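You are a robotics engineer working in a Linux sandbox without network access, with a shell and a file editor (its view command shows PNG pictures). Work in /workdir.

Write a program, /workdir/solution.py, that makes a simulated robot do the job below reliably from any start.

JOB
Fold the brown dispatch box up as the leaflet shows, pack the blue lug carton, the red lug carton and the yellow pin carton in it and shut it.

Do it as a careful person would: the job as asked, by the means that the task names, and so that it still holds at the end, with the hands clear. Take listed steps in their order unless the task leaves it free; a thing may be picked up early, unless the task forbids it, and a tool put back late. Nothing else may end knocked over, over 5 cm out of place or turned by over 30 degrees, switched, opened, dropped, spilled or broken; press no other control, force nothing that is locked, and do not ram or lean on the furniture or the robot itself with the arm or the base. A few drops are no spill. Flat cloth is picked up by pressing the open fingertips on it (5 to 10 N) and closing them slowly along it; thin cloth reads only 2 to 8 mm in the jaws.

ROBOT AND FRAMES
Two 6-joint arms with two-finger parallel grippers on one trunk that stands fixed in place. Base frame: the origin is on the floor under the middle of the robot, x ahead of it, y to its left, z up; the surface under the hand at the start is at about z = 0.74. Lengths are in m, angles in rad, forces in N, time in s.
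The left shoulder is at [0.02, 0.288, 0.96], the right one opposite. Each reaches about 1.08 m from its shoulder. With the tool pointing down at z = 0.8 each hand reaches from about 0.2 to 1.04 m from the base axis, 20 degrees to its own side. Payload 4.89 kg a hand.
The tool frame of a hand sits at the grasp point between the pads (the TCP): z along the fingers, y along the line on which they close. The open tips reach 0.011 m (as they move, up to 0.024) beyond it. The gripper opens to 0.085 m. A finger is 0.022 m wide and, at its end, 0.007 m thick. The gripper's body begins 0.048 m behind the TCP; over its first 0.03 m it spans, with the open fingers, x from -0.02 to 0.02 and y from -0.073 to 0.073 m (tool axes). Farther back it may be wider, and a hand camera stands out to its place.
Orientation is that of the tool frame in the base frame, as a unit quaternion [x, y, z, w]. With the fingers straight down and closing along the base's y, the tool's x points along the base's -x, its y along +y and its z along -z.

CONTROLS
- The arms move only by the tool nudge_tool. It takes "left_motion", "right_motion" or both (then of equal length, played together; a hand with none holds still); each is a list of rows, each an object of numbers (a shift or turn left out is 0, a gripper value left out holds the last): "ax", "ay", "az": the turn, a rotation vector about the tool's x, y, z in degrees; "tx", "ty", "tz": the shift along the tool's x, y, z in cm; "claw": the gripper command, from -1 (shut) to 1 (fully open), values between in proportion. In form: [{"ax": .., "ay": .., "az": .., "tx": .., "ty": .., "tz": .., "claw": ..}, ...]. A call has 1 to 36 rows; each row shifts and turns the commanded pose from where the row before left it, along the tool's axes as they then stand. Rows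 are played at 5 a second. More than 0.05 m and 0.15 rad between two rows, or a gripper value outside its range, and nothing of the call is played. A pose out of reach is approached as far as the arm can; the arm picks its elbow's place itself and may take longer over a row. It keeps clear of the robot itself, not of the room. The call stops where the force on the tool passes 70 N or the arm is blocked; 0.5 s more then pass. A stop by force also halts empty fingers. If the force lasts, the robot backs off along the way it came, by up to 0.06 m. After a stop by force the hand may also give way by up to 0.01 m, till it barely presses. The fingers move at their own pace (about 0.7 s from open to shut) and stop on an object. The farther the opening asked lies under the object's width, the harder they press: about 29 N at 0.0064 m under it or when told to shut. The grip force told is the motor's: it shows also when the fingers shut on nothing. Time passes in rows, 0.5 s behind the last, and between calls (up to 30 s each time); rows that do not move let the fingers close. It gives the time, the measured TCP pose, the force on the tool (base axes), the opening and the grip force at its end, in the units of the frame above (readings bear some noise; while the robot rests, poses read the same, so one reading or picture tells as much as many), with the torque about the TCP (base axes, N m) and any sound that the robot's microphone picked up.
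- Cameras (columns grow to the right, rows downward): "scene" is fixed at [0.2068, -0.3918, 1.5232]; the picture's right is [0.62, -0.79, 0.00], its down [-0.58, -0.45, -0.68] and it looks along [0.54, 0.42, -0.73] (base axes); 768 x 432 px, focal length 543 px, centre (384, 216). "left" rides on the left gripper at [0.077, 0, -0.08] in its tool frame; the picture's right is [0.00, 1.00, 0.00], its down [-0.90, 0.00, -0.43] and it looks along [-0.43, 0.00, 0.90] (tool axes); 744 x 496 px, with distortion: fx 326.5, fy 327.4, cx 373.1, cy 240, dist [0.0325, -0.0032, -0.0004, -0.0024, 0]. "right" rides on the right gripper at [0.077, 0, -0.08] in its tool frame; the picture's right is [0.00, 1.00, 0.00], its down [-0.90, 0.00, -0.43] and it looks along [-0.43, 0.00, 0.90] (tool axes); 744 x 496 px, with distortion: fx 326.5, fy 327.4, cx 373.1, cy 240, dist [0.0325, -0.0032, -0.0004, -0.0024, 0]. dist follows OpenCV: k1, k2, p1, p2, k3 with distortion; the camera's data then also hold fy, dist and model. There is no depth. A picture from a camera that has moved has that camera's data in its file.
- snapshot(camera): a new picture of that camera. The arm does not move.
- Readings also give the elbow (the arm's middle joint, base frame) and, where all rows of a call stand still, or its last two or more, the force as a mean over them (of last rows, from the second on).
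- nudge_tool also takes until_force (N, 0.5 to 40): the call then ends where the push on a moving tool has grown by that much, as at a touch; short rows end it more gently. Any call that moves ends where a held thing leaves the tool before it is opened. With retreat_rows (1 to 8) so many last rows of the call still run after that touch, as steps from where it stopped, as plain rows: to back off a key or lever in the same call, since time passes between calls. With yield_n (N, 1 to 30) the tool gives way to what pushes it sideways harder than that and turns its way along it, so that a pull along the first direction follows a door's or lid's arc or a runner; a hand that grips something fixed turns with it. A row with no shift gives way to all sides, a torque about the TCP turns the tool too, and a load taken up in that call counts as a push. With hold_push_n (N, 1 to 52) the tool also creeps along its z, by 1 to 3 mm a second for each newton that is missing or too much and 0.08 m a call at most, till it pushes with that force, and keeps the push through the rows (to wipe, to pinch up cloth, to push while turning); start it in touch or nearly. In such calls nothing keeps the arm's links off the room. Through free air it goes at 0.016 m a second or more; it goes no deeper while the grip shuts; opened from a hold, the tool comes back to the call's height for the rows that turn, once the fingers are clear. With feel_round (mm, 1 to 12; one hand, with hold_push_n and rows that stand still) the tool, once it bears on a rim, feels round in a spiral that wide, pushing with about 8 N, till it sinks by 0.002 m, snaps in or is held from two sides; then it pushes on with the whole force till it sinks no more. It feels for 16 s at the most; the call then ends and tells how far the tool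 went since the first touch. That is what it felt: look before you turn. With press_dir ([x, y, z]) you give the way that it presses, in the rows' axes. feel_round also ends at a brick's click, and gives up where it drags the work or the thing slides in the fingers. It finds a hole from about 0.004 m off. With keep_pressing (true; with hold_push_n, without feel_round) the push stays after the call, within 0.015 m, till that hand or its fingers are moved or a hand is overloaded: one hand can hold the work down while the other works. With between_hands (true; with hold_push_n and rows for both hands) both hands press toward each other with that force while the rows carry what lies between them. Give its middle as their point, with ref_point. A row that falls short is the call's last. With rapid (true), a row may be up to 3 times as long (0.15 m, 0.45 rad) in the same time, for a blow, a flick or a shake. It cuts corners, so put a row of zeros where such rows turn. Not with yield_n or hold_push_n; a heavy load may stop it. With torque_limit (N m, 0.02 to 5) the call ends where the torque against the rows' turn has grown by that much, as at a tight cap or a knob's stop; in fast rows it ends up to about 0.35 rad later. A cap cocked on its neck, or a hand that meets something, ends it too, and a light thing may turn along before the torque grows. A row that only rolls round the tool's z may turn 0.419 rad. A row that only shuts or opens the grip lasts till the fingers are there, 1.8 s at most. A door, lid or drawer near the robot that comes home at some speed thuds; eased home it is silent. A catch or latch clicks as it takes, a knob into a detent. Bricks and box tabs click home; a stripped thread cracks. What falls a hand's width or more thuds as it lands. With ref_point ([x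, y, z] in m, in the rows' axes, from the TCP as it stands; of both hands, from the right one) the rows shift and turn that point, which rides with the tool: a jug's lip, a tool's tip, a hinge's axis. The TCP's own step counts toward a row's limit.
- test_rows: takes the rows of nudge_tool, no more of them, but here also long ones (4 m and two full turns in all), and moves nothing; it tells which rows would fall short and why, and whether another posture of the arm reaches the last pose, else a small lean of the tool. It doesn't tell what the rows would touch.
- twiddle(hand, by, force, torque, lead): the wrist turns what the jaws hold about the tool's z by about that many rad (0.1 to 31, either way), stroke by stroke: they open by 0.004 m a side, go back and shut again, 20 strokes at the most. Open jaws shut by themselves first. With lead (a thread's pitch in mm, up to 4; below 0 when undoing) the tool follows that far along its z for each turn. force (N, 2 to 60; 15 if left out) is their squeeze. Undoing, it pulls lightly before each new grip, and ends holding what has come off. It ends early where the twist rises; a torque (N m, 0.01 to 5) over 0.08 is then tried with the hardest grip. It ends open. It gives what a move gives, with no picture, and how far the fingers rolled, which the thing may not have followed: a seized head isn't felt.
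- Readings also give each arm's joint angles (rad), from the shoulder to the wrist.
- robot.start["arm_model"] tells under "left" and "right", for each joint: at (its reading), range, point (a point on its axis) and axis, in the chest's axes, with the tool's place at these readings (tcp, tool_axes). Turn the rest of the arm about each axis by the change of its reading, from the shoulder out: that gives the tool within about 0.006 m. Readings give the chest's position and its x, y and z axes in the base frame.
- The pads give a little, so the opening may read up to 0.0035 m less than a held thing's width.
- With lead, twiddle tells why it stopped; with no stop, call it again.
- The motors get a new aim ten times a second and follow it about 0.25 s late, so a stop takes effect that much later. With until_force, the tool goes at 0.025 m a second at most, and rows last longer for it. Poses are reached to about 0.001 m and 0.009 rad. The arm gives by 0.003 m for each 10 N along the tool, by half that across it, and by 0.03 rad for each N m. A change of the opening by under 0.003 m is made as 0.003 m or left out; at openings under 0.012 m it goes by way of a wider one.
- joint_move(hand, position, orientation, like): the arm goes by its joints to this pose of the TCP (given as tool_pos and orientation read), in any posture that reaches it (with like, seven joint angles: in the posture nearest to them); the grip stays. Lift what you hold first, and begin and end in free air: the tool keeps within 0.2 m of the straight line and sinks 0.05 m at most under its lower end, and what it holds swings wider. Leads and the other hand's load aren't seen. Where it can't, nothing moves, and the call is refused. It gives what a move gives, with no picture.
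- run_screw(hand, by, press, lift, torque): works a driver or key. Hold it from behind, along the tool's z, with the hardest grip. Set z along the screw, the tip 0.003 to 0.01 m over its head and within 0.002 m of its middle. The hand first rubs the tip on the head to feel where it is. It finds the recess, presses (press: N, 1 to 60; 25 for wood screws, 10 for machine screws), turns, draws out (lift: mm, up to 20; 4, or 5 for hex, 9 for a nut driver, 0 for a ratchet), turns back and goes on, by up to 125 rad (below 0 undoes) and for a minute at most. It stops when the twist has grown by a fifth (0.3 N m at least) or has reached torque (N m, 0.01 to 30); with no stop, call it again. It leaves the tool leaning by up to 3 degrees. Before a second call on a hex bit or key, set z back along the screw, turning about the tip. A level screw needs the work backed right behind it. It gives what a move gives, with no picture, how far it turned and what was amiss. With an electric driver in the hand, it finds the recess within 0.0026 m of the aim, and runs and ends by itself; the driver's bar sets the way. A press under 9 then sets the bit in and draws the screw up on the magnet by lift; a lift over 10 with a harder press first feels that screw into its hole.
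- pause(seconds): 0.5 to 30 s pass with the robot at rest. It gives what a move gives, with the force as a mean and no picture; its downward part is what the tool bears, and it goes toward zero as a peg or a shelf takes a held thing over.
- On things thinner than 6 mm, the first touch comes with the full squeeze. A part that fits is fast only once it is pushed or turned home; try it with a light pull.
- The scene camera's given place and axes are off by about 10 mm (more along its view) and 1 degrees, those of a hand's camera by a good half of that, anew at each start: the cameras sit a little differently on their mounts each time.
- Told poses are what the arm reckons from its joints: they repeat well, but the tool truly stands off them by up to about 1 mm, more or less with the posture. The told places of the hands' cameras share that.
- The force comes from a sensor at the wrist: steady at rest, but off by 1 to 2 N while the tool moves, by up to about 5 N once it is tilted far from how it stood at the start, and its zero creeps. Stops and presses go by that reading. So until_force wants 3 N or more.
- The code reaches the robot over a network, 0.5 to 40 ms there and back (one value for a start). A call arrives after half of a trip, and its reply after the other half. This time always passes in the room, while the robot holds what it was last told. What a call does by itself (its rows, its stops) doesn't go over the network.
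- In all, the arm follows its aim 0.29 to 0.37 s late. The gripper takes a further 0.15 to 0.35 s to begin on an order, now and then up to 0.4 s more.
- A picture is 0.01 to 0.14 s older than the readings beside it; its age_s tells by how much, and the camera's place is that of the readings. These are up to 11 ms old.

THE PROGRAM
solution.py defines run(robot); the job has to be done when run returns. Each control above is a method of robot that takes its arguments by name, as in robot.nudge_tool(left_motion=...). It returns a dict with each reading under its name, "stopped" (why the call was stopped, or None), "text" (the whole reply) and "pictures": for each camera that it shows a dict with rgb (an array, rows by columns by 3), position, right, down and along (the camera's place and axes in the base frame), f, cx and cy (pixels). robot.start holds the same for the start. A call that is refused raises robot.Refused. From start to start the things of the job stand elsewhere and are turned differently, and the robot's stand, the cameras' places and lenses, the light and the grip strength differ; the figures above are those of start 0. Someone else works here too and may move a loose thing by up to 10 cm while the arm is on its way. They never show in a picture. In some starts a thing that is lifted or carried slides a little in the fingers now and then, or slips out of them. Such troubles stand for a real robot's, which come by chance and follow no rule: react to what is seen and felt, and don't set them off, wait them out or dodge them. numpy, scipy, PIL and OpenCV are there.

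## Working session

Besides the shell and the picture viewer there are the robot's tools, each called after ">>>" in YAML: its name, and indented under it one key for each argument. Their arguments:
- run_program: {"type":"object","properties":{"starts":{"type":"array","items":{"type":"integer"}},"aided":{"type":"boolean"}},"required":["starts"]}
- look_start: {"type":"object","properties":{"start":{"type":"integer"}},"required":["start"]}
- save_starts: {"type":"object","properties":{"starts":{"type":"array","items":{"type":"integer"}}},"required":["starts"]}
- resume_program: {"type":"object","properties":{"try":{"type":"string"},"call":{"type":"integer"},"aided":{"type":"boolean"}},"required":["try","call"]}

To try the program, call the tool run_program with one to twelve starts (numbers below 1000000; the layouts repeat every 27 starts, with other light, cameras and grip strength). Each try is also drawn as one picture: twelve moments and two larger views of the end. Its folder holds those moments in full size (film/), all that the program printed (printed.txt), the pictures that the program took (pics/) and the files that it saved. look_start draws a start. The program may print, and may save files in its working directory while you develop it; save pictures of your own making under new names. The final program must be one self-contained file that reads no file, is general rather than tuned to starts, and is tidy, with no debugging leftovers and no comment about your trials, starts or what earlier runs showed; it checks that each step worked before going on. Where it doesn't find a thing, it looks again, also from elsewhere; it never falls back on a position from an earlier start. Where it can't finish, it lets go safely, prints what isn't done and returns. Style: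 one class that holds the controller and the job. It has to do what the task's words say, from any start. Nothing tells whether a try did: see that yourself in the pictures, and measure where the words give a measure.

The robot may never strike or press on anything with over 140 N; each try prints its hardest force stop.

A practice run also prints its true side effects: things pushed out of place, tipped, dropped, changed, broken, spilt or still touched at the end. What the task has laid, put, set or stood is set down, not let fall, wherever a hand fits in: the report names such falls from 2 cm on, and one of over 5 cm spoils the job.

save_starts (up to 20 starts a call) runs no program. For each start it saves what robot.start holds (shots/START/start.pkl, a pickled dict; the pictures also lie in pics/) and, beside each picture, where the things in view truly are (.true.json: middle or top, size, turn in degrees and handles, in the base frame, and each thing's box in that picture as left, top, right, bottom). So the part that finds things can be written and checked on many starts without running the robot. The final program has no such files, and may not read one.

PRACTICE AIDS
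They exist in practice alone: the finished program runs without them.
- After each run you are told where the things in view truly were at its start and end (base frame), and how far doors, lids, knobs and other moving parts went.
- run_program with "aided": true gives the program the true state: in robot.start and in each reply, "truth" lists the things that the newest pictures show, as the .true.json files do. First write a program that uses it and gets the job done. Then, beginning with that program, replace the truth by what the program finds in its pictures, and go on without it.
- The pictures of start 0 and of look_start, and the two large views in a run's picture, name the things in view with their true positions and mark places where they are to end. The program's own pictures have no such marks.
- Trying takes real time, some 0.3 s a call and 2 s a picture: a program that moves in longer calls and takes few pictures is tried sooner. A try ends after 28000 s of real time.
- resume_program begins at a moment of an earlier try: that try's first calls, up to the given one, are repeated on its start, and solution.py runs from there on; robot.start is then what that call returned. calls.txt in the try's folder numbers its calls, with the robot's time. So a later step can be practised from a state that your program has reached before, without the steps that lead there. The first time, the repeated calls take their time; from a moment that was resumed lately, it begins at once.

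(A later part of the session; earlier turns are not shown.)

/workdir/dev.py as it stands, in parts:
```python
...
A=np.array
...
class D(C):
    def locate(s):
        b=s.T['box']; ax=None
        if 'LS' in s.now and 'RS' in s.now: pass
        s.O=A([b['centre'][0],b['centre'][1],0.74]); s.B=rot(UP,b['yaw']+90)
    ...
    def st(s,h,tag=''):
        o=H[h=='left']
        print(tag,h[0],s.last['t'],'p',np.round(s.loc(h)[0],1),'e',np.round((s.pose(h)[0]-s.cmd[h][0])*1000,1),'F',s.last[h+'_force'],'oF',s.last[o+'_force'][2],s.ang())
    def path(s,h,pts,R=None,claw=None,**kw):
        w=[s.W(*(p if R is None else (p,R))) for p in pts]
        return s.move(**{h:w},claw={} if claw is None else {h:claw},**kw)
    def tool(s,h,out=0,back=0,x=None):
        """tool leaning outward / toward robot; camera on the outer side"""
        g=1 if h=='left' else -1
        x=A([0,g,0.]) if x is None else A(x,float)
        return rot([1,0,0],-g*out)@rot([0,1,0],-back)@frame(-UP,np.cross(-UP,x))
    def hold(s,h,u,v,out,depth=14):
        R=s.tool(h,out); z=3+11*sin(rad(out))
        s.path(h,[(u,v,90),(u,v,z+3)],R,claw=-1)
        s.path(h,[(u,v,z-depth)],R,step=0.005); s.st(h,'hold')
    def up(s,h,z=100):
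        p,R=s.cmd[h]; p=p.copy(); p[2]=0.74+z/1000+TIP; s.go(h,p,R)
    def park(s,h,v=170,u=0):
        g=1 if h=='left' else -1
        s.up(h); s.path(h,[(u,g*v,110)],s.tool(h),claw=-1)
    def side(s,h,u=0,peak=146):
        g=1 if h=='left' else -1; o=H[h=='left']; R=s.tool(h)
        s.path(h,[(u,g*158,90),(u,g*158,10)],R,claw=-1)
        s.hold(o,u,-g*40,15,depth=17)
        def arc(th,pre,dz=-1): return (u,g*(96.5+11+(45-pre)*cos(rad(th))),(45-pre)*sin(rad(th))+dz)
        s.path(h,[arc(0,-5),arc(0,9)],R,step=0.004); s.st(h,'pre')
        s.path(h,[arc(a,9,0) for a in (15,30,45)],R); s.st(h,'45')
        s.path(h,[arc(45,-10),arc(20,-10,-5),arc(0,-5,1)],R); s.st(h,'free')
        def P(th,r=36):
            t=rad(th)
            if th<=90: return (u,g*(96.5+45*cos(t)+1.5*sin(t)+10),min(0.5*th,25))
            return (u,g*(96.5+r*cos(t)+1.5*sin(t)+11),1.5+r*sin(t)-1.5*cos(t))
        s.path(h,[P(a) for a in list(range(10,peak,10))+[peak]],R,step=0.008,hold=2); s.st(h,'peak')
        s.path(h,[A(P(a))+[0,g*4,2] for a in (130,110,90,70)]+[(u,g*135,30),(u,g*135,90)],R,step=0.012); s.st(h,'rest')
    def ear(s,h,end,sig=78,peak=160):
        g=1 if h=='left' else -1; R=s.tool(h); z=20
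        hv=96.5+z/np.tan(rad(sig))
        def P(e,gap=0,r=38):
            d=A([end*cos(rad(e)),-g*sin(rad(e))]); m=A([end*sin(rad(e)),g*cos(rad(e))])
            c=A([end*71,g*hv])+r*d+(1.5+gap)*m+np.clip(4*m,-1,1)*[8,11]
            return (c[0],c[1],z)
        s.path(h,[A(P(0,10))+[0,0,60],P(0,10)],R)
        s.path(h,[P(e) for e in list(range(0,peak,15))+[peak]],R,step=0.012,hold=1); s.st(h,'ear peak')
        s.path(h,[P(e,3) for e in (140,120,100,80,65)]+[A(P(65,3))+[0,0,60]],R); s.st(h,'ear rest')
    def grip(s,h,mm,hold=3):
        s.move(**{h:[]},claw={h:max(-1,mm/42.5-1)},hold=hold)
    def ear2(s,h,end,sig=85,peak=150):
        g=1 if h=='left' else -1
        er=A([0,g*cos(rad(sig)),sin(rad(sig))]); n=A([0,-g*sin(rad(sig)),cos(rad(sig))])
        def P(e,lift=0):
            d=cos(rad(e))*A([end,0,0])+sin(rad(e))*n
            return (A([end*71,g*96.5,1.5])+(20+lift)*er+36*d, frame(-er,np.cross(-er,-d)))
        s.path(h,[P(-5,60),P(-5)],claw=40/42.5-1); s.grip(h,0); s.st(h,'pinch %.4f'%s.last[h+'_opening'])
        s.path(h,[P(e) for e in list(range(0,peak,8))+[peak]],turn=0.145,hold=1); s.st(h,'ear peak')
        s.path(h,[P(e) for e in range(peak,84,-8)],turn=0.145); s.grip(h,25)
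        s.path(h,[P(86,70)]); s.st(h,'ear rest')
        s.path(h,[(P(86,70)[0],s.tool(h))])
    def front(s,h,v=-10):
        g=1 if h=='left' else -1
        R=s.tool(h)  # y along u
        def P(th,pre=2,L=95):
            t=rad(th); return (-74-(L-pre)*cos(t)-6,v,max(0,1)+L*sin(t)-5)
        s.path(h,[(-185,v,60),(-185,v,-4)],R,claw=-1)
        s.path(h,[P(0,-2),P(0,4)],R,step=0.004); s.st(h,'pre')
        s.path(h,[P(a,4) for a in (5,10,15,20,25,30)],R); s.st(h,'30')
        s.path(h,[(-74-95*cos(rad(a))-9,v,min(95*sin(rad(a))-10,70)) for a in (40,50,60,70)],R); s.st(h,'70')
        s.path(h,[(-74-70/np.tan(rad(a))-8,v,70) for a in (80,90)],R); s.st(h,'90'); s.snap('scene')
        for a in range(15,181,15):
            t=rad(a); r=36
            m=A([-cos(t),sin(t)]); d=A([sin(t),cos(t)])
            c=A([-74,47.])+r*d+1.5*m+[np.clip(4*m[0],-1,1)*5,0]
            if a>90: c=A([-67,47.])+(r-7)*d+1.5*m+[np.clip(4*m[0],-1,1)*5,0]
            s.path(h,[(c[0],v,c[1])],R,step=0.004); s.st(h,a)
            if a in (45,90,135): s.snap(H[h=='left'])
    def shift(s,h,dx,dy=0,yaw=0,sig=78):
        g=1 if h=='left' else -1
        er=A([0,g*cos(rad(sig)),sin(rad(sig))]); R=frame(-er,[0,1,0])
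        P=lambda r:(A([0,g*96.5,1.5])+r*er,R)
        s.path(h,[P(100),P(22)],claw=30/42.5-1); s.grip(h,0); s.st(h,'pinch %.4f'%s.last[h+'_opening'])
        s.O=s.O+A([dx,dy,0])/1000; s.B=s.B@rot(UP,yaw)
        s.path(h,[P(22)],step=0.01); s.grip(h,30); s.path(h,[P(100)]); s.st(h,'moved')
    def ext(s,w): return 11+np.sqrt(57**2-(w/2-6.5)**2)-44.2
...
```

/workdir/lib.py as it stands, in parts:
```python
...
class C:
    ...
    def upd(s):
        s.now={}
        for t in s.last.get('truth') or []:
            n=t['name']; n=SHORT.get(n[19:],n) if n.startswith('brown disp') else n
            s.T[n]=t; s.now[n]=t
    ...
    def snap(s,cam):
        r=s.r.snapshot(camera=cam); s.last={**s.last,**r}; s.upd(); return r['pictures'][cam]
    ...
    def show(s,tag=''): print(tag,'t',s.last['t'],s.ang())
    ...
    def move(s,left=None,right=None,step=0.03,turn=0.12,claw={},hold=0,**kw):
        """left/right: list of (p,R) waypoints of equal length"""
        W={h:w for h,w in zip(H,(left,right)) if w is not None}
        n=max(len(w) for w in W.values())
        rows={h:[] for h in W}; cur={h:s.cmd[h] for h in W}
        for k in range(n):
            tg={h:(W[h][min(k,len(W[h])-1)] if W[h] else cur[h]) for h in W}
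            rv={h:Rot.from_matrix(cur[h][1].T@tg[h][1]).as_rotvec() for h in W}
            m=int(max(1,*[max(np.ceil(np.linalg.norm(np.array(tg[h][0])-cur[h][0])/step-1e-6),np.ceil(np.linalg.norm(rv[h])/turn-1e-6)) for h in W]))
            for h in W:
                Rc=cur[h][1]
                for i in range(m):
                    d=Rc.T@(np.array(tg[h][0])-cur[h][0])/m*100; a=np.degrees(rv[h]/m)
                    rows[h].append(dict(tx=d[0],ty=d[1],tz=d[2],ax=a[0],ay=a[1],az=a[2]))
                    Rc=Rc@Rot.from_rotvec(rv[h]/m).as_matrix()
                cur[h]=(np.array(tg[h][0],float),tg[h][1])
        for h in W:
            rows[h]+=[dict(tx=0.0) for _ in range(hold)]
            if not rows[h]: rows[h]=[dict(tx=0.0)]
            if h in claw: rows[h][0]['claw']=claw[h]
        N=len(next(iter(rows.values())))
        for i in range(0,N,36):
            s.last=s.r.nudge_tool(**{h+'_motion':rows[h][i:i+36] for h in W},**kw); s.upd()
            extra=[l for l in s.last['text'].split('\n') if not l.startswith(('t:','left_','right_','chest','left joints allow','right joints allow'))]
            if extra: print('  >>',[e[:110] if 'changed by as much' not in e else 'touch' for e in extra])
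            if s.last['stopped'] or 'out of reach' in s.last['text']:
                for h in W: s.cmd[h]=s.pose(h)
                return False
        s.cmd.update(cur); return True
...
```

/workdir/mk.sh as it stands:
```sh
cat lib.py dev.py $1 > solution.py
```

View /workdir/v/a.png

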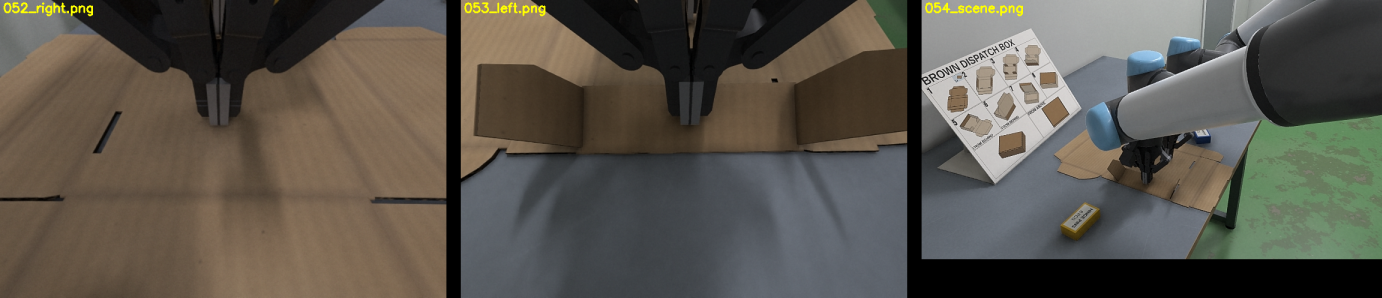

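```bash
cd /workdir; python3 - <<'E'
s=open('dev.py').read()
s=s.replace("step=0.008,hold=2); s.st(h,'peak')","step=0.008,hold=2); s.st(h,'peak'); s.wait(12); s.st(h,'dwelt')")
s=s.replace("s.path(h,[P(-5,60),P(-5)],claw=40/42.5-1)","s.path(h,[P(e0,60),P(e0)],claw=46/42.5-1)").replace("def ear2(s,h,end,sig=85,peak=150)","def ear2(s,h,end,sig=90,peak=150,e0=-24)").replace("list(range(0,peak,8))+[peak]],turn=0.145,hold=1)","list(range(e0+8,peak,8))+[peak]],turn=0.145,hold=1)")
s=s[:s.index("    def ear(s")]+s[s.index("    def grip(s"):]
s=s[:s.index("    def front(s")]+s[s.index("    def shift(s"):]
s+='''    def wait(s,t): s.last=s.r.pause(seconds=t); s.upd()
    def roll(s,h,v=-8):
        F=lambda u,z,t=0:((u,v,z),s.tool(h,back=t))
        s.path(h,[F(-200,80),F(-195,-22,45),F(-168,-22,45)],claw=-1)
        w=[F(-166,-5,45),F(-160,15,45)]+[F(-74-80*cos(rad(a))-7*sin(rad(a)),80*sin(rad(a))-5*cos(rad(a)),t) for a,t in ((30,40),(45,30),(60,20),(75,10),(88,0))]
        s.path(h,w,step=0.01); s.st(h,'up')
        for u,z in ((-72,81),(-62,79),(-52,74),(-44,66),(-39,56),(-36,46),(-37,38),(-40,30),(-45,22)):
            s.path(h,[F(u,z)],step=0.005); s.st(h,(u,z))
        s.snap(h); s.wait(8); s.st(h,'dwelt')
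        s.path(h,[F(-38,36),F(-40,56),F(-52,74),F(-72,84),F(-100,84),F(-130,84)],step=0.01); s.st(h,'rest'); s.snap(h)
    def crimp(s,h,v=-8,r=30):
        def V(psi,w=None,du=0):
            t=(90+psi)/2; R=s.tool(h,back=t)
            if w is None: w=2*r*sin(rad(t))+9*cos(rad(t))
            return (A([-70.6+du,v,47])+R[:,2]*(r*cos(rad(t))+23.5-s.ext(w)),R),w
        p,R=V(20,85,-12)[0]
        s.path(h,[(p-R[:,2]*60,R),(p-R[:,2]*30,R)],claw=1); s.path(h,[(p,R)],step=0.005); s.st(h,'in'); s.snap(h)
        for psi in (20,5,-10,-25,-40,-55,-70,-80,-90):
            p,w=V(psi)
            s.path(h,[p],claw=w/42.5-1,step=0.004,turn=0.04,hold=1); s.st(h,(psi,round(w),s.last[h+'_opening'],s.last[h+'_grip_force']))
            if psi in (-10,-55): s.snap(h)
        s.grip(h,0); s.st(h,('shut',s.last[h+'_opening'])); s.snap(h)
'''
s=s.replace("def shift(s,h,dx,dy=0,yaw=0,sig=78)","def shift(s,h,dx,dy=0,yaw=0,sig=90)")
open('dev.py','w').write(s)
E
cat > e9.py <<'E'
def run(robot):
    c=D(robot); c.locate()
    c.park('right'); c.park('left'); c.snap('left')
    c.side('left',peak=162); c.park('left'); c.park('right');c.snap('right')
    c.side('right',u=20,peak=162); c.park('right'); c.park('left'); c.snap('left'); c.locate()
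    c.shift('left',-32); c.park('left'); c.snap('left'); c.locate()
    c.hold('right',0,-50,30,8)
    c.ear2('left',-1); c.ear2('left',1); c.park('left'); c.park('right'); c.snap('right')
    c.hold('left',0,50,30,8)
    c.ear2('right',-1); c.ear2('right',1); c.park('right'); c.park('left'); c.snap('right'); c.snap('left'); c.show(); c.locate()
    c.hold('left',10,50,30,12)
    c.roll('right'); c.crimp('right')
    c.grip('right',30); c.up('right'); c.st('right','end'); c.snap('right')
E
sh mk.sh e9.py
```

```text
(no output)
```

>>> run_program:
  starts: [3]
  aided: true

```text
start 3: the program ran to its end; ended at 254 s after 120 calls; force stops 1, the hardest at 73 N; side effects: dispatch is still touched; dispatch front is still touched; dispatch inner is still touched; dispatch left side is still touched; picture: runs/017_start3/film.png
truly, at the start (base frame, m): brown dispatch box middle [0.712, -0.073, 0.741], turned -90.0 degrees; blue lug carton middle [0.682, -0.273, 0.752], turned 37.0 degrees; brown dispatch box inside top [0.713, -0.073, 0.743], turned -90.0 degrees; red lug carton middle [0.811, -0.304, 0.752], turned 52.0 degrees; yellow pin carton middle [0.78, 0.176, 0.752], turned -3.0 degrees; brown dispatch box right front ear middle [0.613, -0.193, 0.741], turned to -0.0 degrees (shut 90.0, open 0.0); brown dispatch box right side middle [0.713, -0.193, 0.741], turned to 0.0 degrees (shut 90.0, open 0.0); brown dispatch box left front ear middle [0.612, 0.045, 0.741], turned to -0.0 degrees (shut 90.0, open 0.0); brown dispatch box right back ear middle [0.809, -0.192, 0.741], turned to 0.0 degrees (shut 90.0, open 0.0); brown dispatch box left side middle [0.711, 0.046, 0.741], turned to 0.0 degrees (shut 90.0, open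 0.0); brown dispatch box front wall middle [0.615, -0.074, 0.741], turned to -0.0 degrees (shut 90.0, open 0.0); brown dispatch box wall top middle [0.589, -0.074, 0.741], turned to -0.0 degrees (shut 90.0, open 0.0); brown dispatch box inner wall middle [0.564, -0.075, 0.741], turned to -0.0 degrees (shut 90.0, open 0.0); brown dispatch box left back ear middle [0.807, 0.046, 0.741], turned to 0.0 degrees (shut 90.0, open 0.0); brown dispatch box right lid wing middle [0.904, -0.181, 0.741], turned to 0.0 degrees (shut 90.0, open 0.0); brown dispatch box back wall middle [0.808, -0.073, 0.741], turned to -0.0 degrees (shut 90.0, open 0.0)
truly, at the end (base frame, m): brown dispatch box middle [0.674, -0.079, 0.781], turned -91.0 degrees; brown dispatch box inside top [0.676, -0.079, 0.781], turned -91.0 degrees; red lug carton middle [0.811, -0.304, 0.752], turned 52.0 degrees; yellow pin carton middle [0.78, 0.176, 0.752], turned -3.0 degrees; brown dispatch box inner wall middle [0.619, -0.077, 0.851], turned to 7.1 degrees (shut 90.0, open 0.0); brown dispatch box front wall middle [0.6, -0.076, 0.839], turned to 34.2 degrees (shut 90.0, open 0.0); brown dispatch box wall top middle [0.594, -0.076, 0.859], turned to 126.7 degrees (shut 90.0, open 0.0); brown dispatch box left side middle [0.686, 0.028, 0.796], turned to 63.5 degrees (shut 90.0, open 0.0); brown dispatch box left back ear middle [0.757, 0.004, 0.767], turned to 77.6 degrees (shut 90.0, open 0.0); brown dispatch box back wall middle [0.76, -0.081, 0.743], turned to 30.6 degrees (shut 90.0, open 0.0); brown dispatch box right front ear middle [0.602, -0.193, 0.848], turned to -37.5 degrees (shut 90.0, open 0.0); brown dispatch box left front ear middle [0.602, 0.045, 0.837], turned to -37.0 degrees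 (shut 90.0, open 0.0); brown dispatch box right side middle [0.684, -0.178, 0.802], turned to 83.3 degrees (shut 90.0, open 0.0); brown dispatch box right back ear middle [0.751, -0.155, 0.765], turned to 77.6 degrees (shut 90.0, open 0.0); brown dispatch box left lid wing middle [0.856, 0.027, 0.742], turned to 0.8 degrees (shut 90.0, open 0.0); brown dispatch box lid middle [0.852, -0.082, 0.744], turned to 0.0 degrees (shut 90.0, open 0.0)
truly, parts that move: brown dispatch box right front ear turns from 90 (shut) to 0 (open) degrees: -0 at the start, -67.8 to -0 on the way, -37.5 at the end; brown dispatch box right side turns from 90 (shut) to 0 (open) degrees: 0 at the start, 0 to 156.9 on the way, 83.3 at the end; brown dispatch box left front ear turns from 90 (shut) to 0 (open) degrees: -0 at the start, -67 to -0 on the way, -37 at the end; brown dispatch box right back ear turns from 90 (shut) to 0 (open) degrees: 0 at the start, -66.4 to 150.5 on the way, 77.6 at the end; brown dispatch box left side turns from 90 (shut) to 0 (open) degrees: 0 at the start, 0 to 155 on the way, 63.5 at the end; brown dispatch box front wall turns from 90 (shut) to 0 (open) degrees: -0 at the start, -0 to 91.5 on the way, 34.2 at the end; brown dispatch box wall top turns from 90 (shut) to 0 (open) degrees: -0 at the start, -0 to 144.1 on the way, 126.7 at the end; brown dispatch box inner wall turns from 90 (shut) to 0 (open) degrees: -0 at the start, -0 to 11.5 on the way, 7.1 at the end
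```

```bash
cd /workdir; ./lg 200 | sed 's/box\[.*//' | grep -vE "^(pre|45|free|pinch|hold)"; ./pv 3 0.6 -7
```

```text
/workdir/runs/017_start3
peak l 26.2 p [ 0.8 78.  20.5] e [0.8 4.2 6.4] F [-5.9, 10.7, 14.3] oF 34.6 LBE=-30 LFE=-30 LS=148 
dwelt l 38.8 p [ 1.2 76.1 16.8] e [1.1 2.4 2.7] F [-1.5, 4.4, 6.6] oF 34.8 LBE=-60 LFE=-60 LS=155 
rest l 42.2 p [  0.1 136.6  89. ] e [ 0.1  1.6 -1. ] F [0.2, 0.0, -1.0] oF 35.3 LBE=-33 LFE=-33 LS=92 
peak r 63.3 p [ 19.7 -77.2  20.3] e [-0.3 -3.4  6.2] F [-3.6, -12.3, 15.5] oF 30.2 LBE=-33 LFE=-33 LS=92 RBE=-34 RFE=-34 RS=149 
dwelt r 75.8 p [ 20.5 -75.   16.4] e [ 0.4 -1.3  2.3] F [1.1, -5.4, 6.5] oF 30.5 LBE=-33 LFE=-33 LS=92 RBE=-66 RFE=-66 RS=157 
rest r 79.3 p [  19.9 -134.8   89.5] e [-0.1  0.1 -0.5] F [0.9, 0.4, 0.1] oF 30.2 LBE=-33 LFE=-33 LS=92 RBE=-37 RFE=-37 RS=94 
moved l 94.8 p [  0.   97.5 101. ] e [ 0.   1.  -0.5] F [0.2, -0.6, -1.8] oF 1.3 LBE=-33 LFE=-33 LS=90 RBE=-37 RFE=-37 RS=93 
  >> ['left hand out of reach, approached as far as the arm can: row 17 (row 17: joint 6 at its end (1 is at the shou']
ear peak l 114.9 p [-40.3  79.2  22. ] e [-0.4  0.7  0.5] F [-0.1, -0.3, -0.6] oF 19.5 LBE=-33 LFE=-28 LS=82 RBE=-37 RFE=-37 RS=93 
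ear rest l 121.1 p [-72.7  61.3  90.6] e [ 0.7  0.7 -0.9] F [-0.1, -0.3, -1.0] oF 19.2 LBE=-33 LFE=-28 LS=82 RBE=-37 RFE=-37 RS=93 
ear peak l 133.6 p [38.  78.4 21.1] e [-1.7 -0.  -0.4] F [-4.0, -5.7, 1.2] oF 18.8 LBE=151 LFE=-28 LS=90 RBE=-37 RFE=-37 RS=93 
ear rest l 139.3 p [73.4 62.8 90.2] e [-0.   2.2 -1.3] F [0.2, 0.1, -1.6] oF 18.9 LBE=78 LS=90 RBE=-37 RFE=-37 RS=93 
  >> ['right hand out of reach, approached as far as the arm can: row 15 (row 15: joint 6 at its end (1 is at the sho']
  >> ['right hand out of reach, approached as far as the arm can: row 1 (row 1: joint 6 at its end (1 is at the shoul']
ear peak r 157.2 p [ -89.2 -116.9   79.2] e [0. 0. 0.] F [0.2, 0.1, 0.4] oF 17.0 LBE=78 LFE=-28 LS=90 RBE=-37 RFE=-37 RS=93 
ear rest r 168.6 p [-72.8 -61.4  92.7] e [ 0.7 -0.9  1.2] F [0.8, -0.1, 0.8] oF 16.7 LBE=78 LFE=-28 LS=90 RBE=-37 RFE=-29 RS=94 
ear peak r 181.1 p [ 39.  -79.3  21.3] e [-0.8 -1.  -0.2] F [-2.7, 2.1, 0.5] oF 16.5 LBE=78 LFE=-28 LS=90 RBE=150 RFE=-29 RS=89 
ear rest r 186.8 p [ 74.1 -62.1  91.5] e [ 0.7 -1.5  0. ] F [1.4, -0.5, 0.6] oF 15.7 LBE=78 LFE=-28 LS=90 RBE=78 RS=89 
 t 193.3 LBE=78 LFE=-28 LS=90 RBE=78 RFE=-29 RS=89 
up r 205.6 p [-83.8  -9.3  80.9] e [ 0.2 -1.3  1.1] F [-3.0, 0.2, 1.2] oF 25.4 FW=83 IW=9 LBE=78 LFE=-52 LS=88 RBE=78 RFE=-53 RS=88 WT=11 
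(-72, 81) r 206.8 p [-72.4  -9.6  82.4] e [-0.2 -1.6  1.4] F [-3.5, -0.1, 0.1] oF 24.9 FW=87 IW=11 LBE=78 LFE=-58 LS=86 RBE=78 RFE=-60 RS=87 WT=14 
(-62, 79) r 208.0 p [-65.1  -9.7  80.9] e [-2.7 -1.7  1.9] F [-12.1, -0.6, 3.2] oF 24.2 FW=91 IW=11 LBE=78 LFE=-64 LS=85 RBE=78 RFE=-68 RS=86 WT=16 
(-52, 74) r 209.3 p [-59.5 -11.6  81.5] e [-7.  -3.4  7.5] F [-27.3, -8.4, 19.3] oF 21.3 FW=92 IW=10 LBE=78 LFE=-66 LS=85 RBE=78 RFE=-58 RS=83 WT=16 
(-44, 66) r 210.5 p [-54.1 -12.8  81.4] e [-9.6 -4.5 15.4] F [-43.5, -15.9, 39.9] oF 18.5 FW=91 IW=10 LBE=78 LFE=-67 LS=85 RBE=78 RFE=-50 RS=81 WT=17 
  >> ['stops so far: 1, the hardest at 73 N', 'stopped in row 3 (right hand): the force on the tool passed its limit at 73 N (the readings are from after the']
(-39, 56) r 211.5 p [-52.8 -13.   81.9] e [0. 0. 0.] F [-2.2, -1.5, 3.3] oF 6.7 FW=91 IW=12 LBE=78 LFE=-67 LS=86 RBE=78 RFE=-46 RS=78 WT=18 
  >> ['stops so far: 1, the hardest at 73 N']
(-36, 46) r 213.7 p [-35.3  -7.8  46.8] e [0.7 0.2 0.8] F [-2.5, -1.8, 6.2] oF 3.4 FW=85 IW=10 LBE=78 LFE=-50 LS=84 RBE=78 RFE=-45 RS=83 WT=90 
  >> ['stops so far: 1, the hardest at 73 N']
(-37, 38) r 214.8 p [-35.8  -7.7  38.8] e [1.2 0.3 0.8] F [-0.5, -0.3, 6.2] oF 3.7 FW=84 IW=9 LBE=78 LFE=-50 LS=84 RBE=78 RFE=-45 RS=83 WT=108 
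  >> ['stops so far: 1, the hardest at 73 N']
(-40, 30) r 215.8 p [-37.4  -8.1  30.9] e [ 2.5 -0.   0.9] F [0.8, -0.2, 5.4] oF 4.0 FW=81 IW=9 LBE=78 LFE=-43 LS=83 RBE=78 RFE=-45 RS=83 WT=126 
  >> ['stops so far: 1, the hardest at 73 N']
(-45, 22) r 216.8 p [-42.9  -7.8  21.9] e [ 2.   0.3 -0.1] F [0.6, 0.3, 3.7] oF 3.7 FW=66 IW=8 LBE=78 LFE=-37 LS=83 RBE=78 RFE=-38 RS=83 WT=143 
dwelt r 225.4 p [-43.3  -7.8  21.6] e [ 1.6  0.3 -0.4] F [0.2, -0.1, 3.5] oF 3.7 FW=64 IW=8 LBE=78 LFE=-37 LS=83 RBE=78 RFE=-38 RS=83 WT=144 
  >> ['stops so far: 1, the hardest at 73 N']
rest r 229.6 p [-129.3   -7.6   82.6] e [ 0.6  0.4 -1.4] F [0.5, 0.4, 0.0] oF 4.3 FW=51 IW=2 LBE=78 LFE=-37 LS=83 RBE=78 RFE=-38 RS=83 WT=86 
  >> ['stops so far: 1, the hardest at 73 N']
  >> ['stops so far: 1, the hardest at 73 N']
in r 234.7 p [-58.9  -7.7  28.9] e [-0.5  0.3 -0.9] F [-0.6, 0.0, 2.3] oF 3.9 FW=51 IW=2 LBE=78 LFE=-37 LS=83 RBE=78 RFE=-38 RS=83 WT=86 
  >> ['stops so far: 1, the hardest at 73 N']
(20, 54, 0.0556, 2.9) r 236.0 p [-54.6  -7.4  32.6] e [-1.   0.6 -2.5] F [0.0, 0.4, -0.4] oF 3.2 FW=46 IW=2 LBE=78 LFE=-37 LS=83 RBE=78 RFE=-38 RS=83 WT=94 
  >> ['stops so far: 1, the hardest at 73 N']
(5, 50, 0.0508, 3.9) r 237.6 p [-53.8  -7.1  29.4] e [-0.2  0.8 -2. ] F [0.7, 1.2, -0.5] oF 4.7 FW=44 IW=2 LBE=78 LFE=-37 LS=83 RBE=78 RFE=-38 RS=83 WT=104 
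  >> ['stops so far: 1, the hardest at 73 N']
(-10, 45, 0.05, 15.7) r 239.3 p [-54.2  -7.3  25.8] e [ 0.2  0.7 -2.1] F [3.5, 2.8, 0.4] oF 4.0 FW=47 IW=3 LBE=78 LFE=-37 LS=83 RBE=78 RFE=-38 RS=83 WT=108 
  >> ['stops so far: 1, the hardest at 73 N']
(-25, 40, 0.05, 35.1) r 240.9 p [-55.4  -7.5  22.2] e [ 0.7  0.5 -2.5] F [4.6, 2.5, 0.3] oF 4.6 FW=48 IW=3 LBE=78 LFE=-37 LS=83 RBE=78 RFE=-38 RS=83 WT=114 
  >> ['stops so far: 1, the hardest at 73 N']
(-40, 34, 0.0497, 34.3) r 242.6 p [-57.8  -7.   18.6] e [ 1.   1.  -3.2] F [5.1, 2.8, 1.7] oF 6.8 BW=1 FW=48 IW=4 LBE=78 LFE=-37 LS=83 RBE=78 RFE=-38 RS=83 WT=122 
  >> ['stops so far: 1, the hardest at 73 N']
(-55, 27, 0.0497, 34.0) r 244.2 p [-60.5  -7.2  17. ] e [ 1.3  0.8 -2.6] F [6.4, 3.6, 0.2] oF 8.8 BW=2 FW=46 IW=6 LBE=78 LFE=-37 LS=83 RBE=78 RFE=-38 RS=83 WT=129 
  >> ['stops so far: 1, the hardest at 73 N']
(-70, 19, 0.0497, 33.5) r 245.9 p [-64.1  -6.8  15. ] e [ 1.3  1.1 -3.2] F [6.6, 4.1, 0.7] oF 10.4 BW=3 FW=46 IW=6 LBE=78 LFE=-37 LS=83 RBE=78 RFE=-38 RS=83 WT=136 
  >> ['stops so far: 1, the hardest at 73 N']
(-80, 14, 0.0491, 32.6) r 247.3 p [-66.6  -6.8  14.4] e [ 1.3  1.2 -3.1] F [6.6, 3.6, 0.7] oF 12.2 BW=3 FW=46 IW=7 LBE=78 LFE=-37 LS=83 RBE=78 RFE=-38 RS=83 WT=140 
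  >> ['stops so far: 1, the hardest at 73 N']
(-90, 9, 0.0491, 32.5) r 248.8 p [-69.   -6.9  13.4] e [ 1.5  1.1 -3.9] F [7.0, 3.1, 0.6] oF 12.7 BW=4 FW=46 IW=8 LBE=78 LFE=-37 LS=83 RBE=78 RFE=-38 RS=83 WT=144 
  >> ['stops so far: 1, the hardest at 73 N']
('shut', 0.0491) r 250.0 p [-69.   -7.   13.4] e [ 1.5  1.  -3.9] F [7.3, 3.0, 0.6] oF 12.7 BW=4 FW=46 IW=8 LBE=78 LFE=-37 LS=83 RBE=78 RFE=-38 RS=83 WT=144 
  >> ['stops so far: 1, the hardest at 73 N']
  >> ['stops so far: 1, the hardest at 73 N']
end r 253.5 p [-69.   -6.8  89.5] e [  1.3   1.3 -10.5] F [13.5, 6.8, -21.0] oF 40.9 BW=30 FW=34 IW=7 LBE=78 LFE=-37 LS=64 LW=1 RBE=78 RFE=-38 RS=83 WT=127 
```

View /workdir/v/a.png

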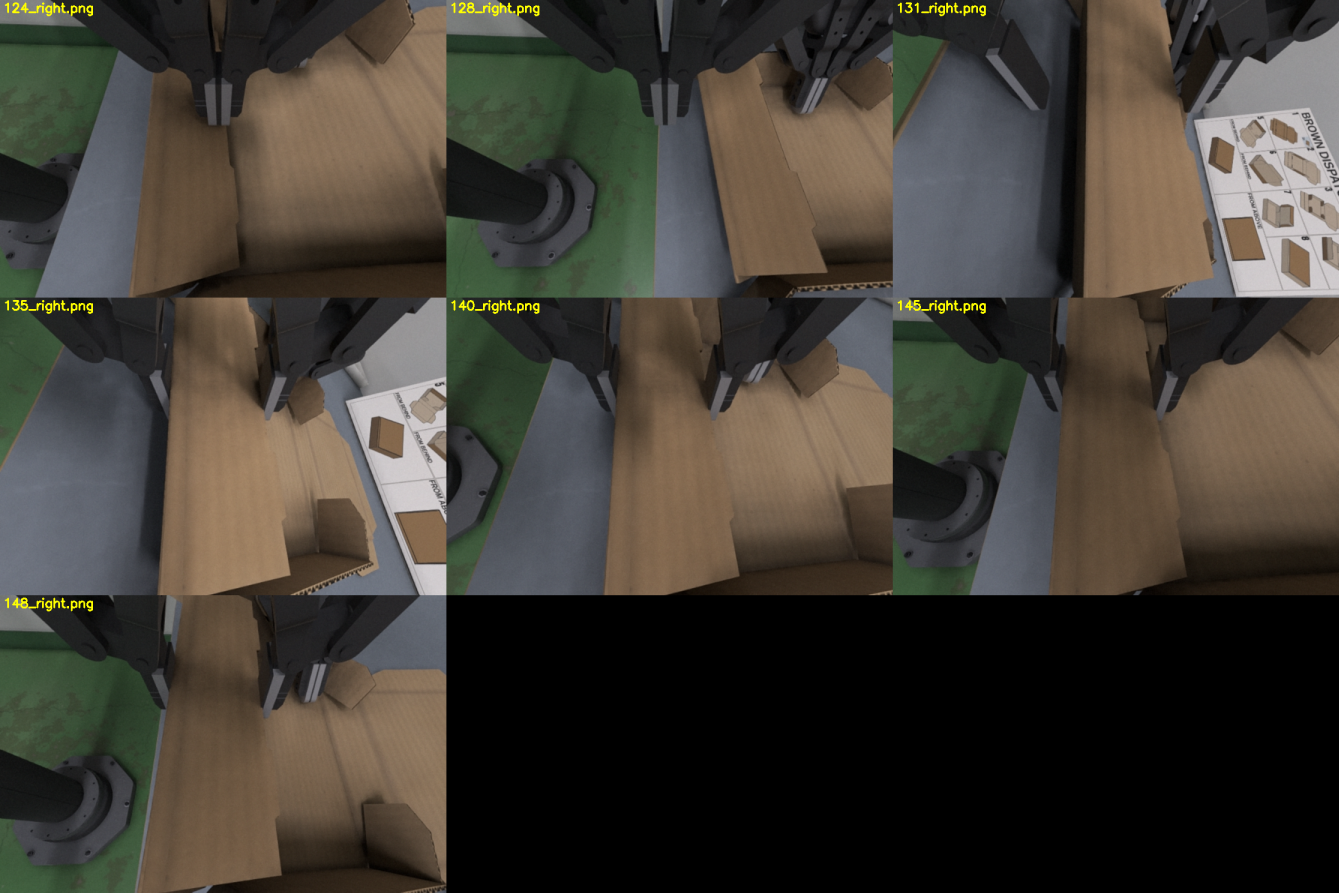

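```bash
cd /workdir; python3 - <<'E'
s=open('dev.py').read()
s=s.replace("claw=46/42.5-1)","claw=62/42.5-1)").replace("e0=-24","e0=-6")
open('dev.py','w').write(s)
s=open('lib.py').read()
s=s.replace("'left joints allow',","'stops so far','left joints allow',")
open('lib.py','w').write(s)
E
cat > e9.py <<'E'
def run(robot):
    c=D(robot); c.snap('left'); c.locate()
    c.hold('right',0,-50,30,8)
    c.ear2('left',-1); c.ear2('left',1); c.park('left'); c.park('right'); c.snap('right')
    c.hold('left',0,50,30,8)
    c.ear2('right',-1); c.ear2('right',1); c.park('right'); c.park('left'); c.snap('right'); c.snap('left'); c.show(); c.locate()
    c.hold('left',10,50,30,12)
    c.roll('right')
E
sh mk.sh e9.py; grep -n snapshot runs/017_start3/calls.txt | head -8; cat > lg <<'E'
d=$(ls -dt /workdir/runs/* | head -1); echo $d; cat $(find $d -name log.txt) | sed 's/box\[.*//' | grep -vE "${1:-^xxx}" | cut -c1-200
E
```

```text
5:5 11.0 s snapshot
19:19 47.2 s snapshot
33:33 84.2 s snapshot
41:41 99.1 s snapshot
62:62 146.6 s snapshot
83:83 193.4 s snapshot
84:84 193.4 s snapshot
98:98 216.8 s snapshot
```

>>> resume_program:
  try: "017_start3"
  call: 41
  aided: true

```text
start 3: the program ran to its end; ended at 220 s after 61 calls; force stops 2, the hardest at 77 N; side effects: dispatch is still touched; picture: runs/018_start3/film.png
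truly, at the start (base frame, m): brown dispatch box middle [0.712, -0.073, 0.741], turned -90.0 degrees; blue lug carton middle [0.682, -0.273, 0.752], turned 37.0 degrees; brown dispatch box inside top [0.713, -0.073, 0.743], turned -90.0 degrees; red lug carton middle [0.811, -0.304, 0.752], turned 52.0 degrees; yellow pin carton middle [0.78, 0.176, 0.752], turned -3.0 degrees; brown dispatch box right front ear middle [0.613, -0.193, 0.741], turned to -0.0 degrees (shut 90.0, open 0.0); brown dispatch box right side middle [0.713, -0.193, 0.741], turned to 0.0 degrees (shut 90.0, open 0.0); brown dispatch box left front ear middle [0.612, 0.045, 0.741], turned to -0.0 degrees (shut 90.0, open 0.0); brown dispatch box right back ear middle [0.809, -0.192, 0.741], turned to 0.0 degrees (shut 90.0, open 0.0); brown dispatch box left side middle [0.711, 0.046, 0.741], turned to 0.0 degrees (shut 90.0, open 0.0); brown dispatch box front wall middle [0.615, -0.074, 0.741], turned to -0.0 degrees (shut 90.0, open 0.0); brown dispatch box wall top middle [0.589, -0.074, 0.741], turned to -0.0 degrees (shut 90.0, open 0.0); brown dispatch box inner wall middle [0.564, -0.075, 0.741], turned to -0.0 degrees (shut 90.0, open 0.0); brown dispatch box left back ear middle [0.807, 0.046, 0.741], turned to 0.0 degrees (shut 90.0, open 0.0); brown dispatch box right lid wing middle [0.904, -0.181, 0.741], turned to 0.0 degrees (shut 90.0, open 0.0); brown dispatch box back wall middle [0.808, -0.073, 0.741], turned to -0.0 degrees (shut 90.0, open 0.0)
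truly, at the end (base frame, m): brown dispatch box middle [0.693, -0.068, 0.741], turned -85.0 degrees; brown dispatch box inside top [0.695, -0.068, 0.743], turned -85.0 degrees; red lug carton middle [0.811, -0.304, 0.752], turned 52.0 degrees; yellow pin carton middle [0.78, 0.176, 0.752], turned -3.0 degrees; brown dispatch box left side middle [0.685, 0.027, 0.764], turned to 91.3 degrees (shut 90.0, open 0.0); brown dispatch box left back ear middle [0.763, 0.009, 0.763], turned to 77.9 degrees (shut 90.0, open 0.0); brown dispatch box inner wall middle [0.605, -0.076, 0.804], turned to 16.9 degrees (shut 90.0, open 0.0); brown dispatch box left front ear middle [0.616, -0.008, 0.763], turned to 88.4 degrees (shut 90.0, open 0.0); brown dispatch box wall top middle [0.593, -0.077, 0.781], turned to 48.1 degrees (shut 90.0, open 0.0); brown dispatch box back wall middle [0.79, -0.06, 0.741], turned to 0.0 degrees (shut 90.0, open 0.0); brown dispatch box front wall middle [0.606, -0.076, 0.76], turned to 53.4 degrees (shut 90.0, open 0.0); brown dispatch box right back ear middle [0.775, -0.132, 0.763], turned to 78.3 degrees (shut 90.0, open 0.0); brown dispatch box right side middle [0.702, -0.164, 0.764], turned to 91.6 degrees (shut 90.0, open 0.0); brown dispatch box left lid wing middle [0.874, 0.057, 0.742], turned to 0.0 degrees (shut 90.0, open 0.0); brown dispatch box lid middle [0.881, -0.051, 0.741], turned to -0.0 degrees (shut 90.0, open 0.0); brown dispatch box right lid wing middle [0.893, -0.16, 0.742], turned to 0.0 degrees (shut 90.0, open 0.0)
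truly, parts that move: brown dispatch box right front ear turns from 90 (shut) to 0 (open) degrees: -0 at the start, -66.4 to 149.7 on the way, 88.5 at the end; brown dispatch box right side turns from 90 (shut) to 0 (open) degrees: 0 at the start, 0 to 156.9 on the way, 91.6 at the end; brown dispatch box left front ear turns from 90 (shut) to 0 (open) degrees: -0 at the start, -60.3 to 150.2 on the way, 88.4 at the end; brown dispatch box right back ear turns from 90 (shut) to 0 (open) degrees: 0 at the start, -66.4 to 151 on the way, 78.3 at the end; brown dispatch box left side turns from 90 (shut) to 0 (open) degrees: 0 at the start, 0 to 155 on the way, 91.3 at the end; brown dispatch box front wall turns from 90 (shut) to 0 (open) degrees: -0 at the start, -0 to 98.4 on the way, 53.4 at the end; brown dispatch box wall top turns from 90 (shut) to 0 (open) degrees: -0 at the start, -0 to 91.2 on the way, 48.1 at the end; brown dispatch box inner wall turns from 90 (shut) to 0 (open) degrees: -0 at the start, -0 to 35.9 on the way, 16.9 at the end
```

```bash
cd /workdir; ./lg "^(pre|45|free|pinch|hold)"; ./pv 3 0.6 -3;  grep -n snapshot runs/018_start3/calls.txt | tail -5
```

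```text
/workdir/runs/018_start3
ear peak l 114.2 p [-40.2  78.4  21.3] e [-0.3 -0.2 -0.2] F [-0.4, -1.0, -0.3] oF 18.9 LBE=-33 LFE=150 LS=90 RBE=-37 RFE=-37 RS=93 
ear rest l 120.3 p [-73.1  60.9  91. ] e [ 0.4  0.3 -0.5] F [-0.2, 0.1, -0.6] oF 18.3 LBE=-33 LFE=78 LS=90 RBE=-37 RFE=-37 RS=93 
ear peak l 132.1 p [38.4 78.8 21.2] e [-1.3  0.4 -0.3] F [-3.9, -2.2, -0.4] oF 18.4 LBE=150 LFE=78 LS=89 RBE=-37 RFE=-37 RS=93 
ear rest l 137.8 p [73.3 62.1 91.2] e [-0.2  1.5 -0.3] F [0.3, 0.1, -0.8] oF 17.9 LBE=78 LFE=78 LS=89 RBE=-37 RFE=-37 RS=93 
ear peak r 159.6 p [-38.9 -78.7  23. ] e [ 0.9 -0.4  1.5] F [6.4, 3.9, 2.3] oF 15.9 LBE=78 LFE=78 LS=89 RBE=-37 RFE=150 RS=89 
ear rest r 165.3 p [-74.7 -62.6  92.3] e [-1.2 -1.9  0.8] F [0.6, 0.3, 0.7] oF 15.0 LBE=78 LFE=78 LS=89 RBE=-37 RFE=78 RS=89 
ear peak r 177.0 p [ 37.9 -80.2  23. ] e [-1.9 -1.8  1.5] F [-2.2, 1.2, 0.5] oF 15.4 LBE=78 LFE=78 LS=89 RBE=151 RFE=78 RS=90 
ear rest r 182.7 p [ 72.9 -63.5  92.4] e [-0.7 -2.8  0.9] F [0.5, 0.1, 0.2] oF 14.9 LBE=78 LFE=78 LS=89 RBE=78 RFE=78 RS=90 
 t 190.0 LBE=78 LFE=78 LS=89 RBE=78 RFE=78 RS=90 
up r 202.2 p [-84.5 -10.4  80.1] e [-0.6 -2.4  0.3] F [-1.4, 0.0, 0.3] oF 25.1 FW=86 IW=6 LBE=78 LFE=89 LS=84 RBE=78 RFE=89 RS=84 WT=7 
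(-72, 81) r 203.5 p [-72.6 -10.9  81.3] e [-0.6 -3.   0.3] F [-3.1, 1.0, 0.7] oF 25.1 FW=91 IW=8 LBE=78 LFE=91 LS=84 RBE=78 RFE=91 RS=84 WT=10 
(-62, 79) r 204.7 p [-65.4 -10.6  80. ] e [-3.2 -2.6  1. ] F [-10.9, -0.7, 2.6] oF 24.1 FW=92 IW=11 LBE=78 LFE=102 LS=83 RBE=78 RFE=103 RS=84 WT=14 
(-52, 74) r 205.9 p [-60.4 -11.5  79.9] e [-8.1 -3.3  5.9] F [-28.9, -6.1, 18.3] oF 21.8 FW=93 IW=10 LBE=78 LFE=118 LS=83 RBE=78 RFE=119 RS=83 WT=14 
(-44, 66) r 207.2 p [-56.3 -11.7  80.3] e [-12.   -3.4  14.3] F [-46.8, -10.3, 38.4] oF 18.8 FW=98 IW=5 LBE=78 LFE=130 LS=74 RBE=78 RFE=142 RS=77 WT=10 
  >> ['stopped in row 3 (right hand): the force on the tool passed its limit at 77 N (the readings are from after the']
(-39, 56) r 208.2 p [-54.  -12.2  80. ] e [0. 0. 0.] F [-2.5, -0.7, 3.1] oF 6.2 FW=97 IW=8 LBE=78 LFE=119 LS=72 RBE=78 RFE=130 RS=76 WT=10 
(-36, 46) r 211.0 p [-38.7  -8.   52.9] e [-2.5 -0.   6.9] F [-12.8, -6.1, 21.1] oF 3.5 FW=92 IW=21 LBE=78 LFE=108 LS=82 RBE=78 RFE=108 RS=82 WT=59 
(-37, 38) r 212.1 p [-38.6  -7.9  51. ] e [-1.5  0.1 13. ] F [-13.1, -7.2, 33.0] oF 2.3 FW=92 IW=31 LBE=78 LFE=108 LS=83 RBE=78 RFE=108 RS=83 WT=56 
(-40, 30) r 213.1 p [-38.5  -8.   50.1] e [ 1.3  0.  20.1] F [-8.8, -6.6, 46.4] oF 1.7 FW=92 IW=34 LBE=78 LFE=108 LS=84 RBE=78 RFE=108 RS=84 WT=56 
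(-45, 22) r 214.1 p [-38.8  -7.9  49.2] e [ 5.7  0.1 27.2] F [0.2, -8.4, 57.5] oF 2.2 FW=92 IW=36 LBE=78 LFE=107 LS=84 RBE=78 RFE=107 RS=84 WT=57 
dwelt r 216.3 p [-38.6  -7.3  41.2] e [ 6.   0.8 19.2] F [-0.8, 0.9, 5.4] oF 2.3 FW=85 IW=26 LBE=78 LFE=90 LS=92 RBE=78 RFE=90 RS=92 WT=91 
rest r 220.3 p [-125.5   -8.1  100.2] e [ 4.2  0.  16.2] F [1.3, 0.0, 0.6] oF 2.4 FW=53 IW=17 LBE=78 LFE=88 LS=91 RBE=78 RFE=88 RS=92 WT=48 
63:63 144.3 s snapshot
84:84 190.1 s snapshot
85:85 190.1 s snapshot
99:99 214.2 s snapshot
102:102 220.4 s snapshot
```

View /workdir/v/a.png

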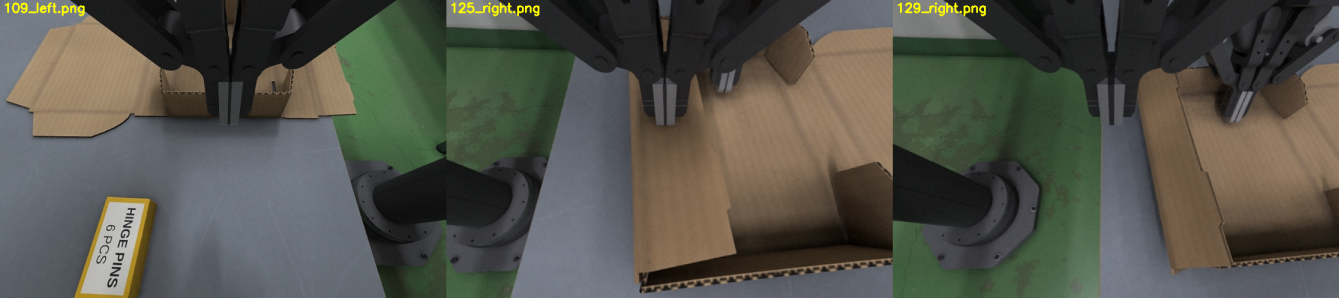

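```bash
cd /workdir; cat >> dev.py <<'E'
    def holdR(s,h,u,v,R,depth=12):
        z=3+11*abs(R[2,0])+4.5*abs(R[2,1])
        s.path(h,[(u,v,110),(u,v,z+3)],R,claw=-1)
        s.path(h,[(u,v,z-depth)],R,step=0.005); s.st(h,'hold')
E
cat > e9.py <<'E'
def run(robot):
    c=D(robot); c.snap('left'); c.locate()
    c.holdR('left',15,28,c.tool('left',out=5,back=-20,x=[cos(rad(25)),sin(rad(25)),0]))
    c.roll('right',v=-22)
    c.crimp('right',v=-22)
E
python3 - <<'E'
s=open('/workdir/dev.py').read()
s=s.replace(",(-40,30),(-45,22)):",",(-40,30)):")
open('/workdir/dev.py','w').write(s)
E
sh mk.sh e9.py
```

```text
(no output)
```

>>> resume_program:
  try: "018_start3"
  call: 85
  aided: true

```text
start 3: the program ran to its end; ended at 248 s after 33 calls; force stops 0; side effects: dispatch is still touched; dispatch front is still touched; dispatch roll is still touched; dispatch inner is still touched; picture: runs/019_start3/film.png
truly, at the start (base frame, m): brown dispatch box middle [0.712, -0.073, 0.741], turned -90.0 degrees; blue lug carton middle [0.682, -0.273, 0.752], turned 37.0 degrees; brown dispatch box inside top [0.713, -0.073, 0.743], turned -90.0 degrees; red lug carton middle [0.811, -0.304, 0.752], turned 52.0 degrees; yellow pin carton middle [0.78, 0.176, 0.752], turned -3.0 degrees; brown dispatch box right front ear middle [0.613, -0.193, 0.741], turned to -0.0 degrees (shut 90.0, open 0.0); brown dispatch box right side middle [0.713, -0.193, 0.741], turned to 0.0 degrees (shut 90.0, open 0.0); brown dispatch box left front ear middle [0.612, 0.045, 0.741], turned to -0.0 degrees (shut 90.0, open 0.0); brown dispatch box right back ear middle [0.809, -0.192, 0.741], turned to 0.0 degrees (shut 90.0, open 0.0); brown dispatch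 box left side middle [0.711, 0.046, 0.741], turned to 0.0 degrees (shut 90.0, open 0.0); brown dispatch box front wall middle [0.615, -0.074, 0.741], turned to -0.0 degrees (shut 90.0, open 0.0); brown dispatch box wall top middle [0.589, -0.074, 0.741], turned to -0.0 degrees (shut 90.0, open 0.0); brown dispatch box inner wall middle [0.564, -0.075, 0.741], turned to -0.0 degrees (shut 90.0, open 0.0); brown dispatch box left back ear middle [0.807, 0.046, 0.741], turned to 0.0 degrees (shut 90.0, open 0.0); brown dispatch box right lid wing middle [0.904, -0.181, 0.741], turned to 0.0 degrees (shut 90.0, open 0.0); brown dispatch box back wall middle [0.808, -0.073, 0.741], turned to -0.0 degrees (shut 90.0, open 0.0)
truly, at the end (base frame, m): brown dispatch box middle [0.687, -0.072, 0.743], turned -90.0 degrees; brown dispatch box inside top [0.689, -0.072, 0.744], turned -90.0 degrees; yellow pin carton middle [0.78, 0.176, 0.752], turned -3.0 degrees; brown dispatch box inner wall middle [0.616, -0.072, 0.789], turned to 104.5 degrees (shut 90.0, open 0.0); brown dispatch box front wall middle [0.604, -0.072, 0.765], turned to 65.5 degrees (shut 90.0, open 0.0); brown dispatch box wall top middle [0.595, -0.072, 0.789], turned to 17.7 degrees (shut 90.0, open 0.0); brown dispatch box right front ear middle [0.621, -0.139, 0.766], turned to 99.5 degrees (shut 90.0, open 0.0); brown dispatch box left back ear middle [0.764, -0.001, 0.763], turned to 78.0 degrees (shut 90.0, open 0.0); brown dispatch box left side middle [0.688, 0.024, 0.766], turned to 91.3 degrees (shut 90.0, open 0.0); brown dispatch box back wall middle [0.784, -0.072, 0.741], turned to 1.1 degrees (shut 90.0, open 0.0); brown dispatch box left front ear middle [0.622, -0.004, 0.766], turned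 to 99.4 degrees (shut 90.0, open 0.0); brown dispatch box right side middle [0.687, -0.168, 0.766], turned to 91.3 degrees (shut 90.0, open 0.0); brown dispatch box right back ear middle [0.763, -0.143, 0.763], turned to 78.5 degrees (shut 90.0, open 0.0); brown dispatch box lid middle [0.875, -0.072, 0.742], turned to -0.0 degrees (shut 90.0, open 0.0); brown dispatch box left lid wing middle [0.878, 0.037, 0.742], turned to 0.0 degrees (shut 90.0, open 0.0); brown dispatch box right lid wing middle [0.878, -0.181, 0.742], turned to 0.0 degrees (shut 90.0, open 0.0)
truly, parts that move: brown dispatch box right front ear turns from 90 (shut) to 0 (open) degrees: -0 at the start, -36.9 to 149.7 on the way, 99.5 at the end; brown dispatch box right side turns from 90 (shut) to 0 (open) degrees: 0 at the start, 0 to 93.4 on the way, 91.3 at the end; brown dispatch box left front ear turns from 90 (shut) to 0 (open) degrees: -0 at the start, -32.9 to 150.2 on the way, 99.4 at the end; brown dispatch box right back ear turns from 90 (shut) to 0 (open) degrees: 0 at the start, -37 to 151 on the way, 78.5 at the end; brown dispatch box left side turns from 90 (shut) to 0 (open) degrees: 0 at the start, 0 to 91.3 on the way, 91.3 at the end; brown dispatch box front wall turns from 90 (shut) to 0 (open) degrees: -0 at the start, -0 to 91.9 on the way, 65.5 at the end; brown dispatch box wall top turns from 90 (shut) to 0 (open) degrees: -0 at the start, -0 to 65.9 on the way, 17.7 at the end; brown dispatch box inner wall turns from 90 (shut) to 0 (open) degrees: -0 at the start, -0 to 107.6 on the way, 104.5 at the end
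```

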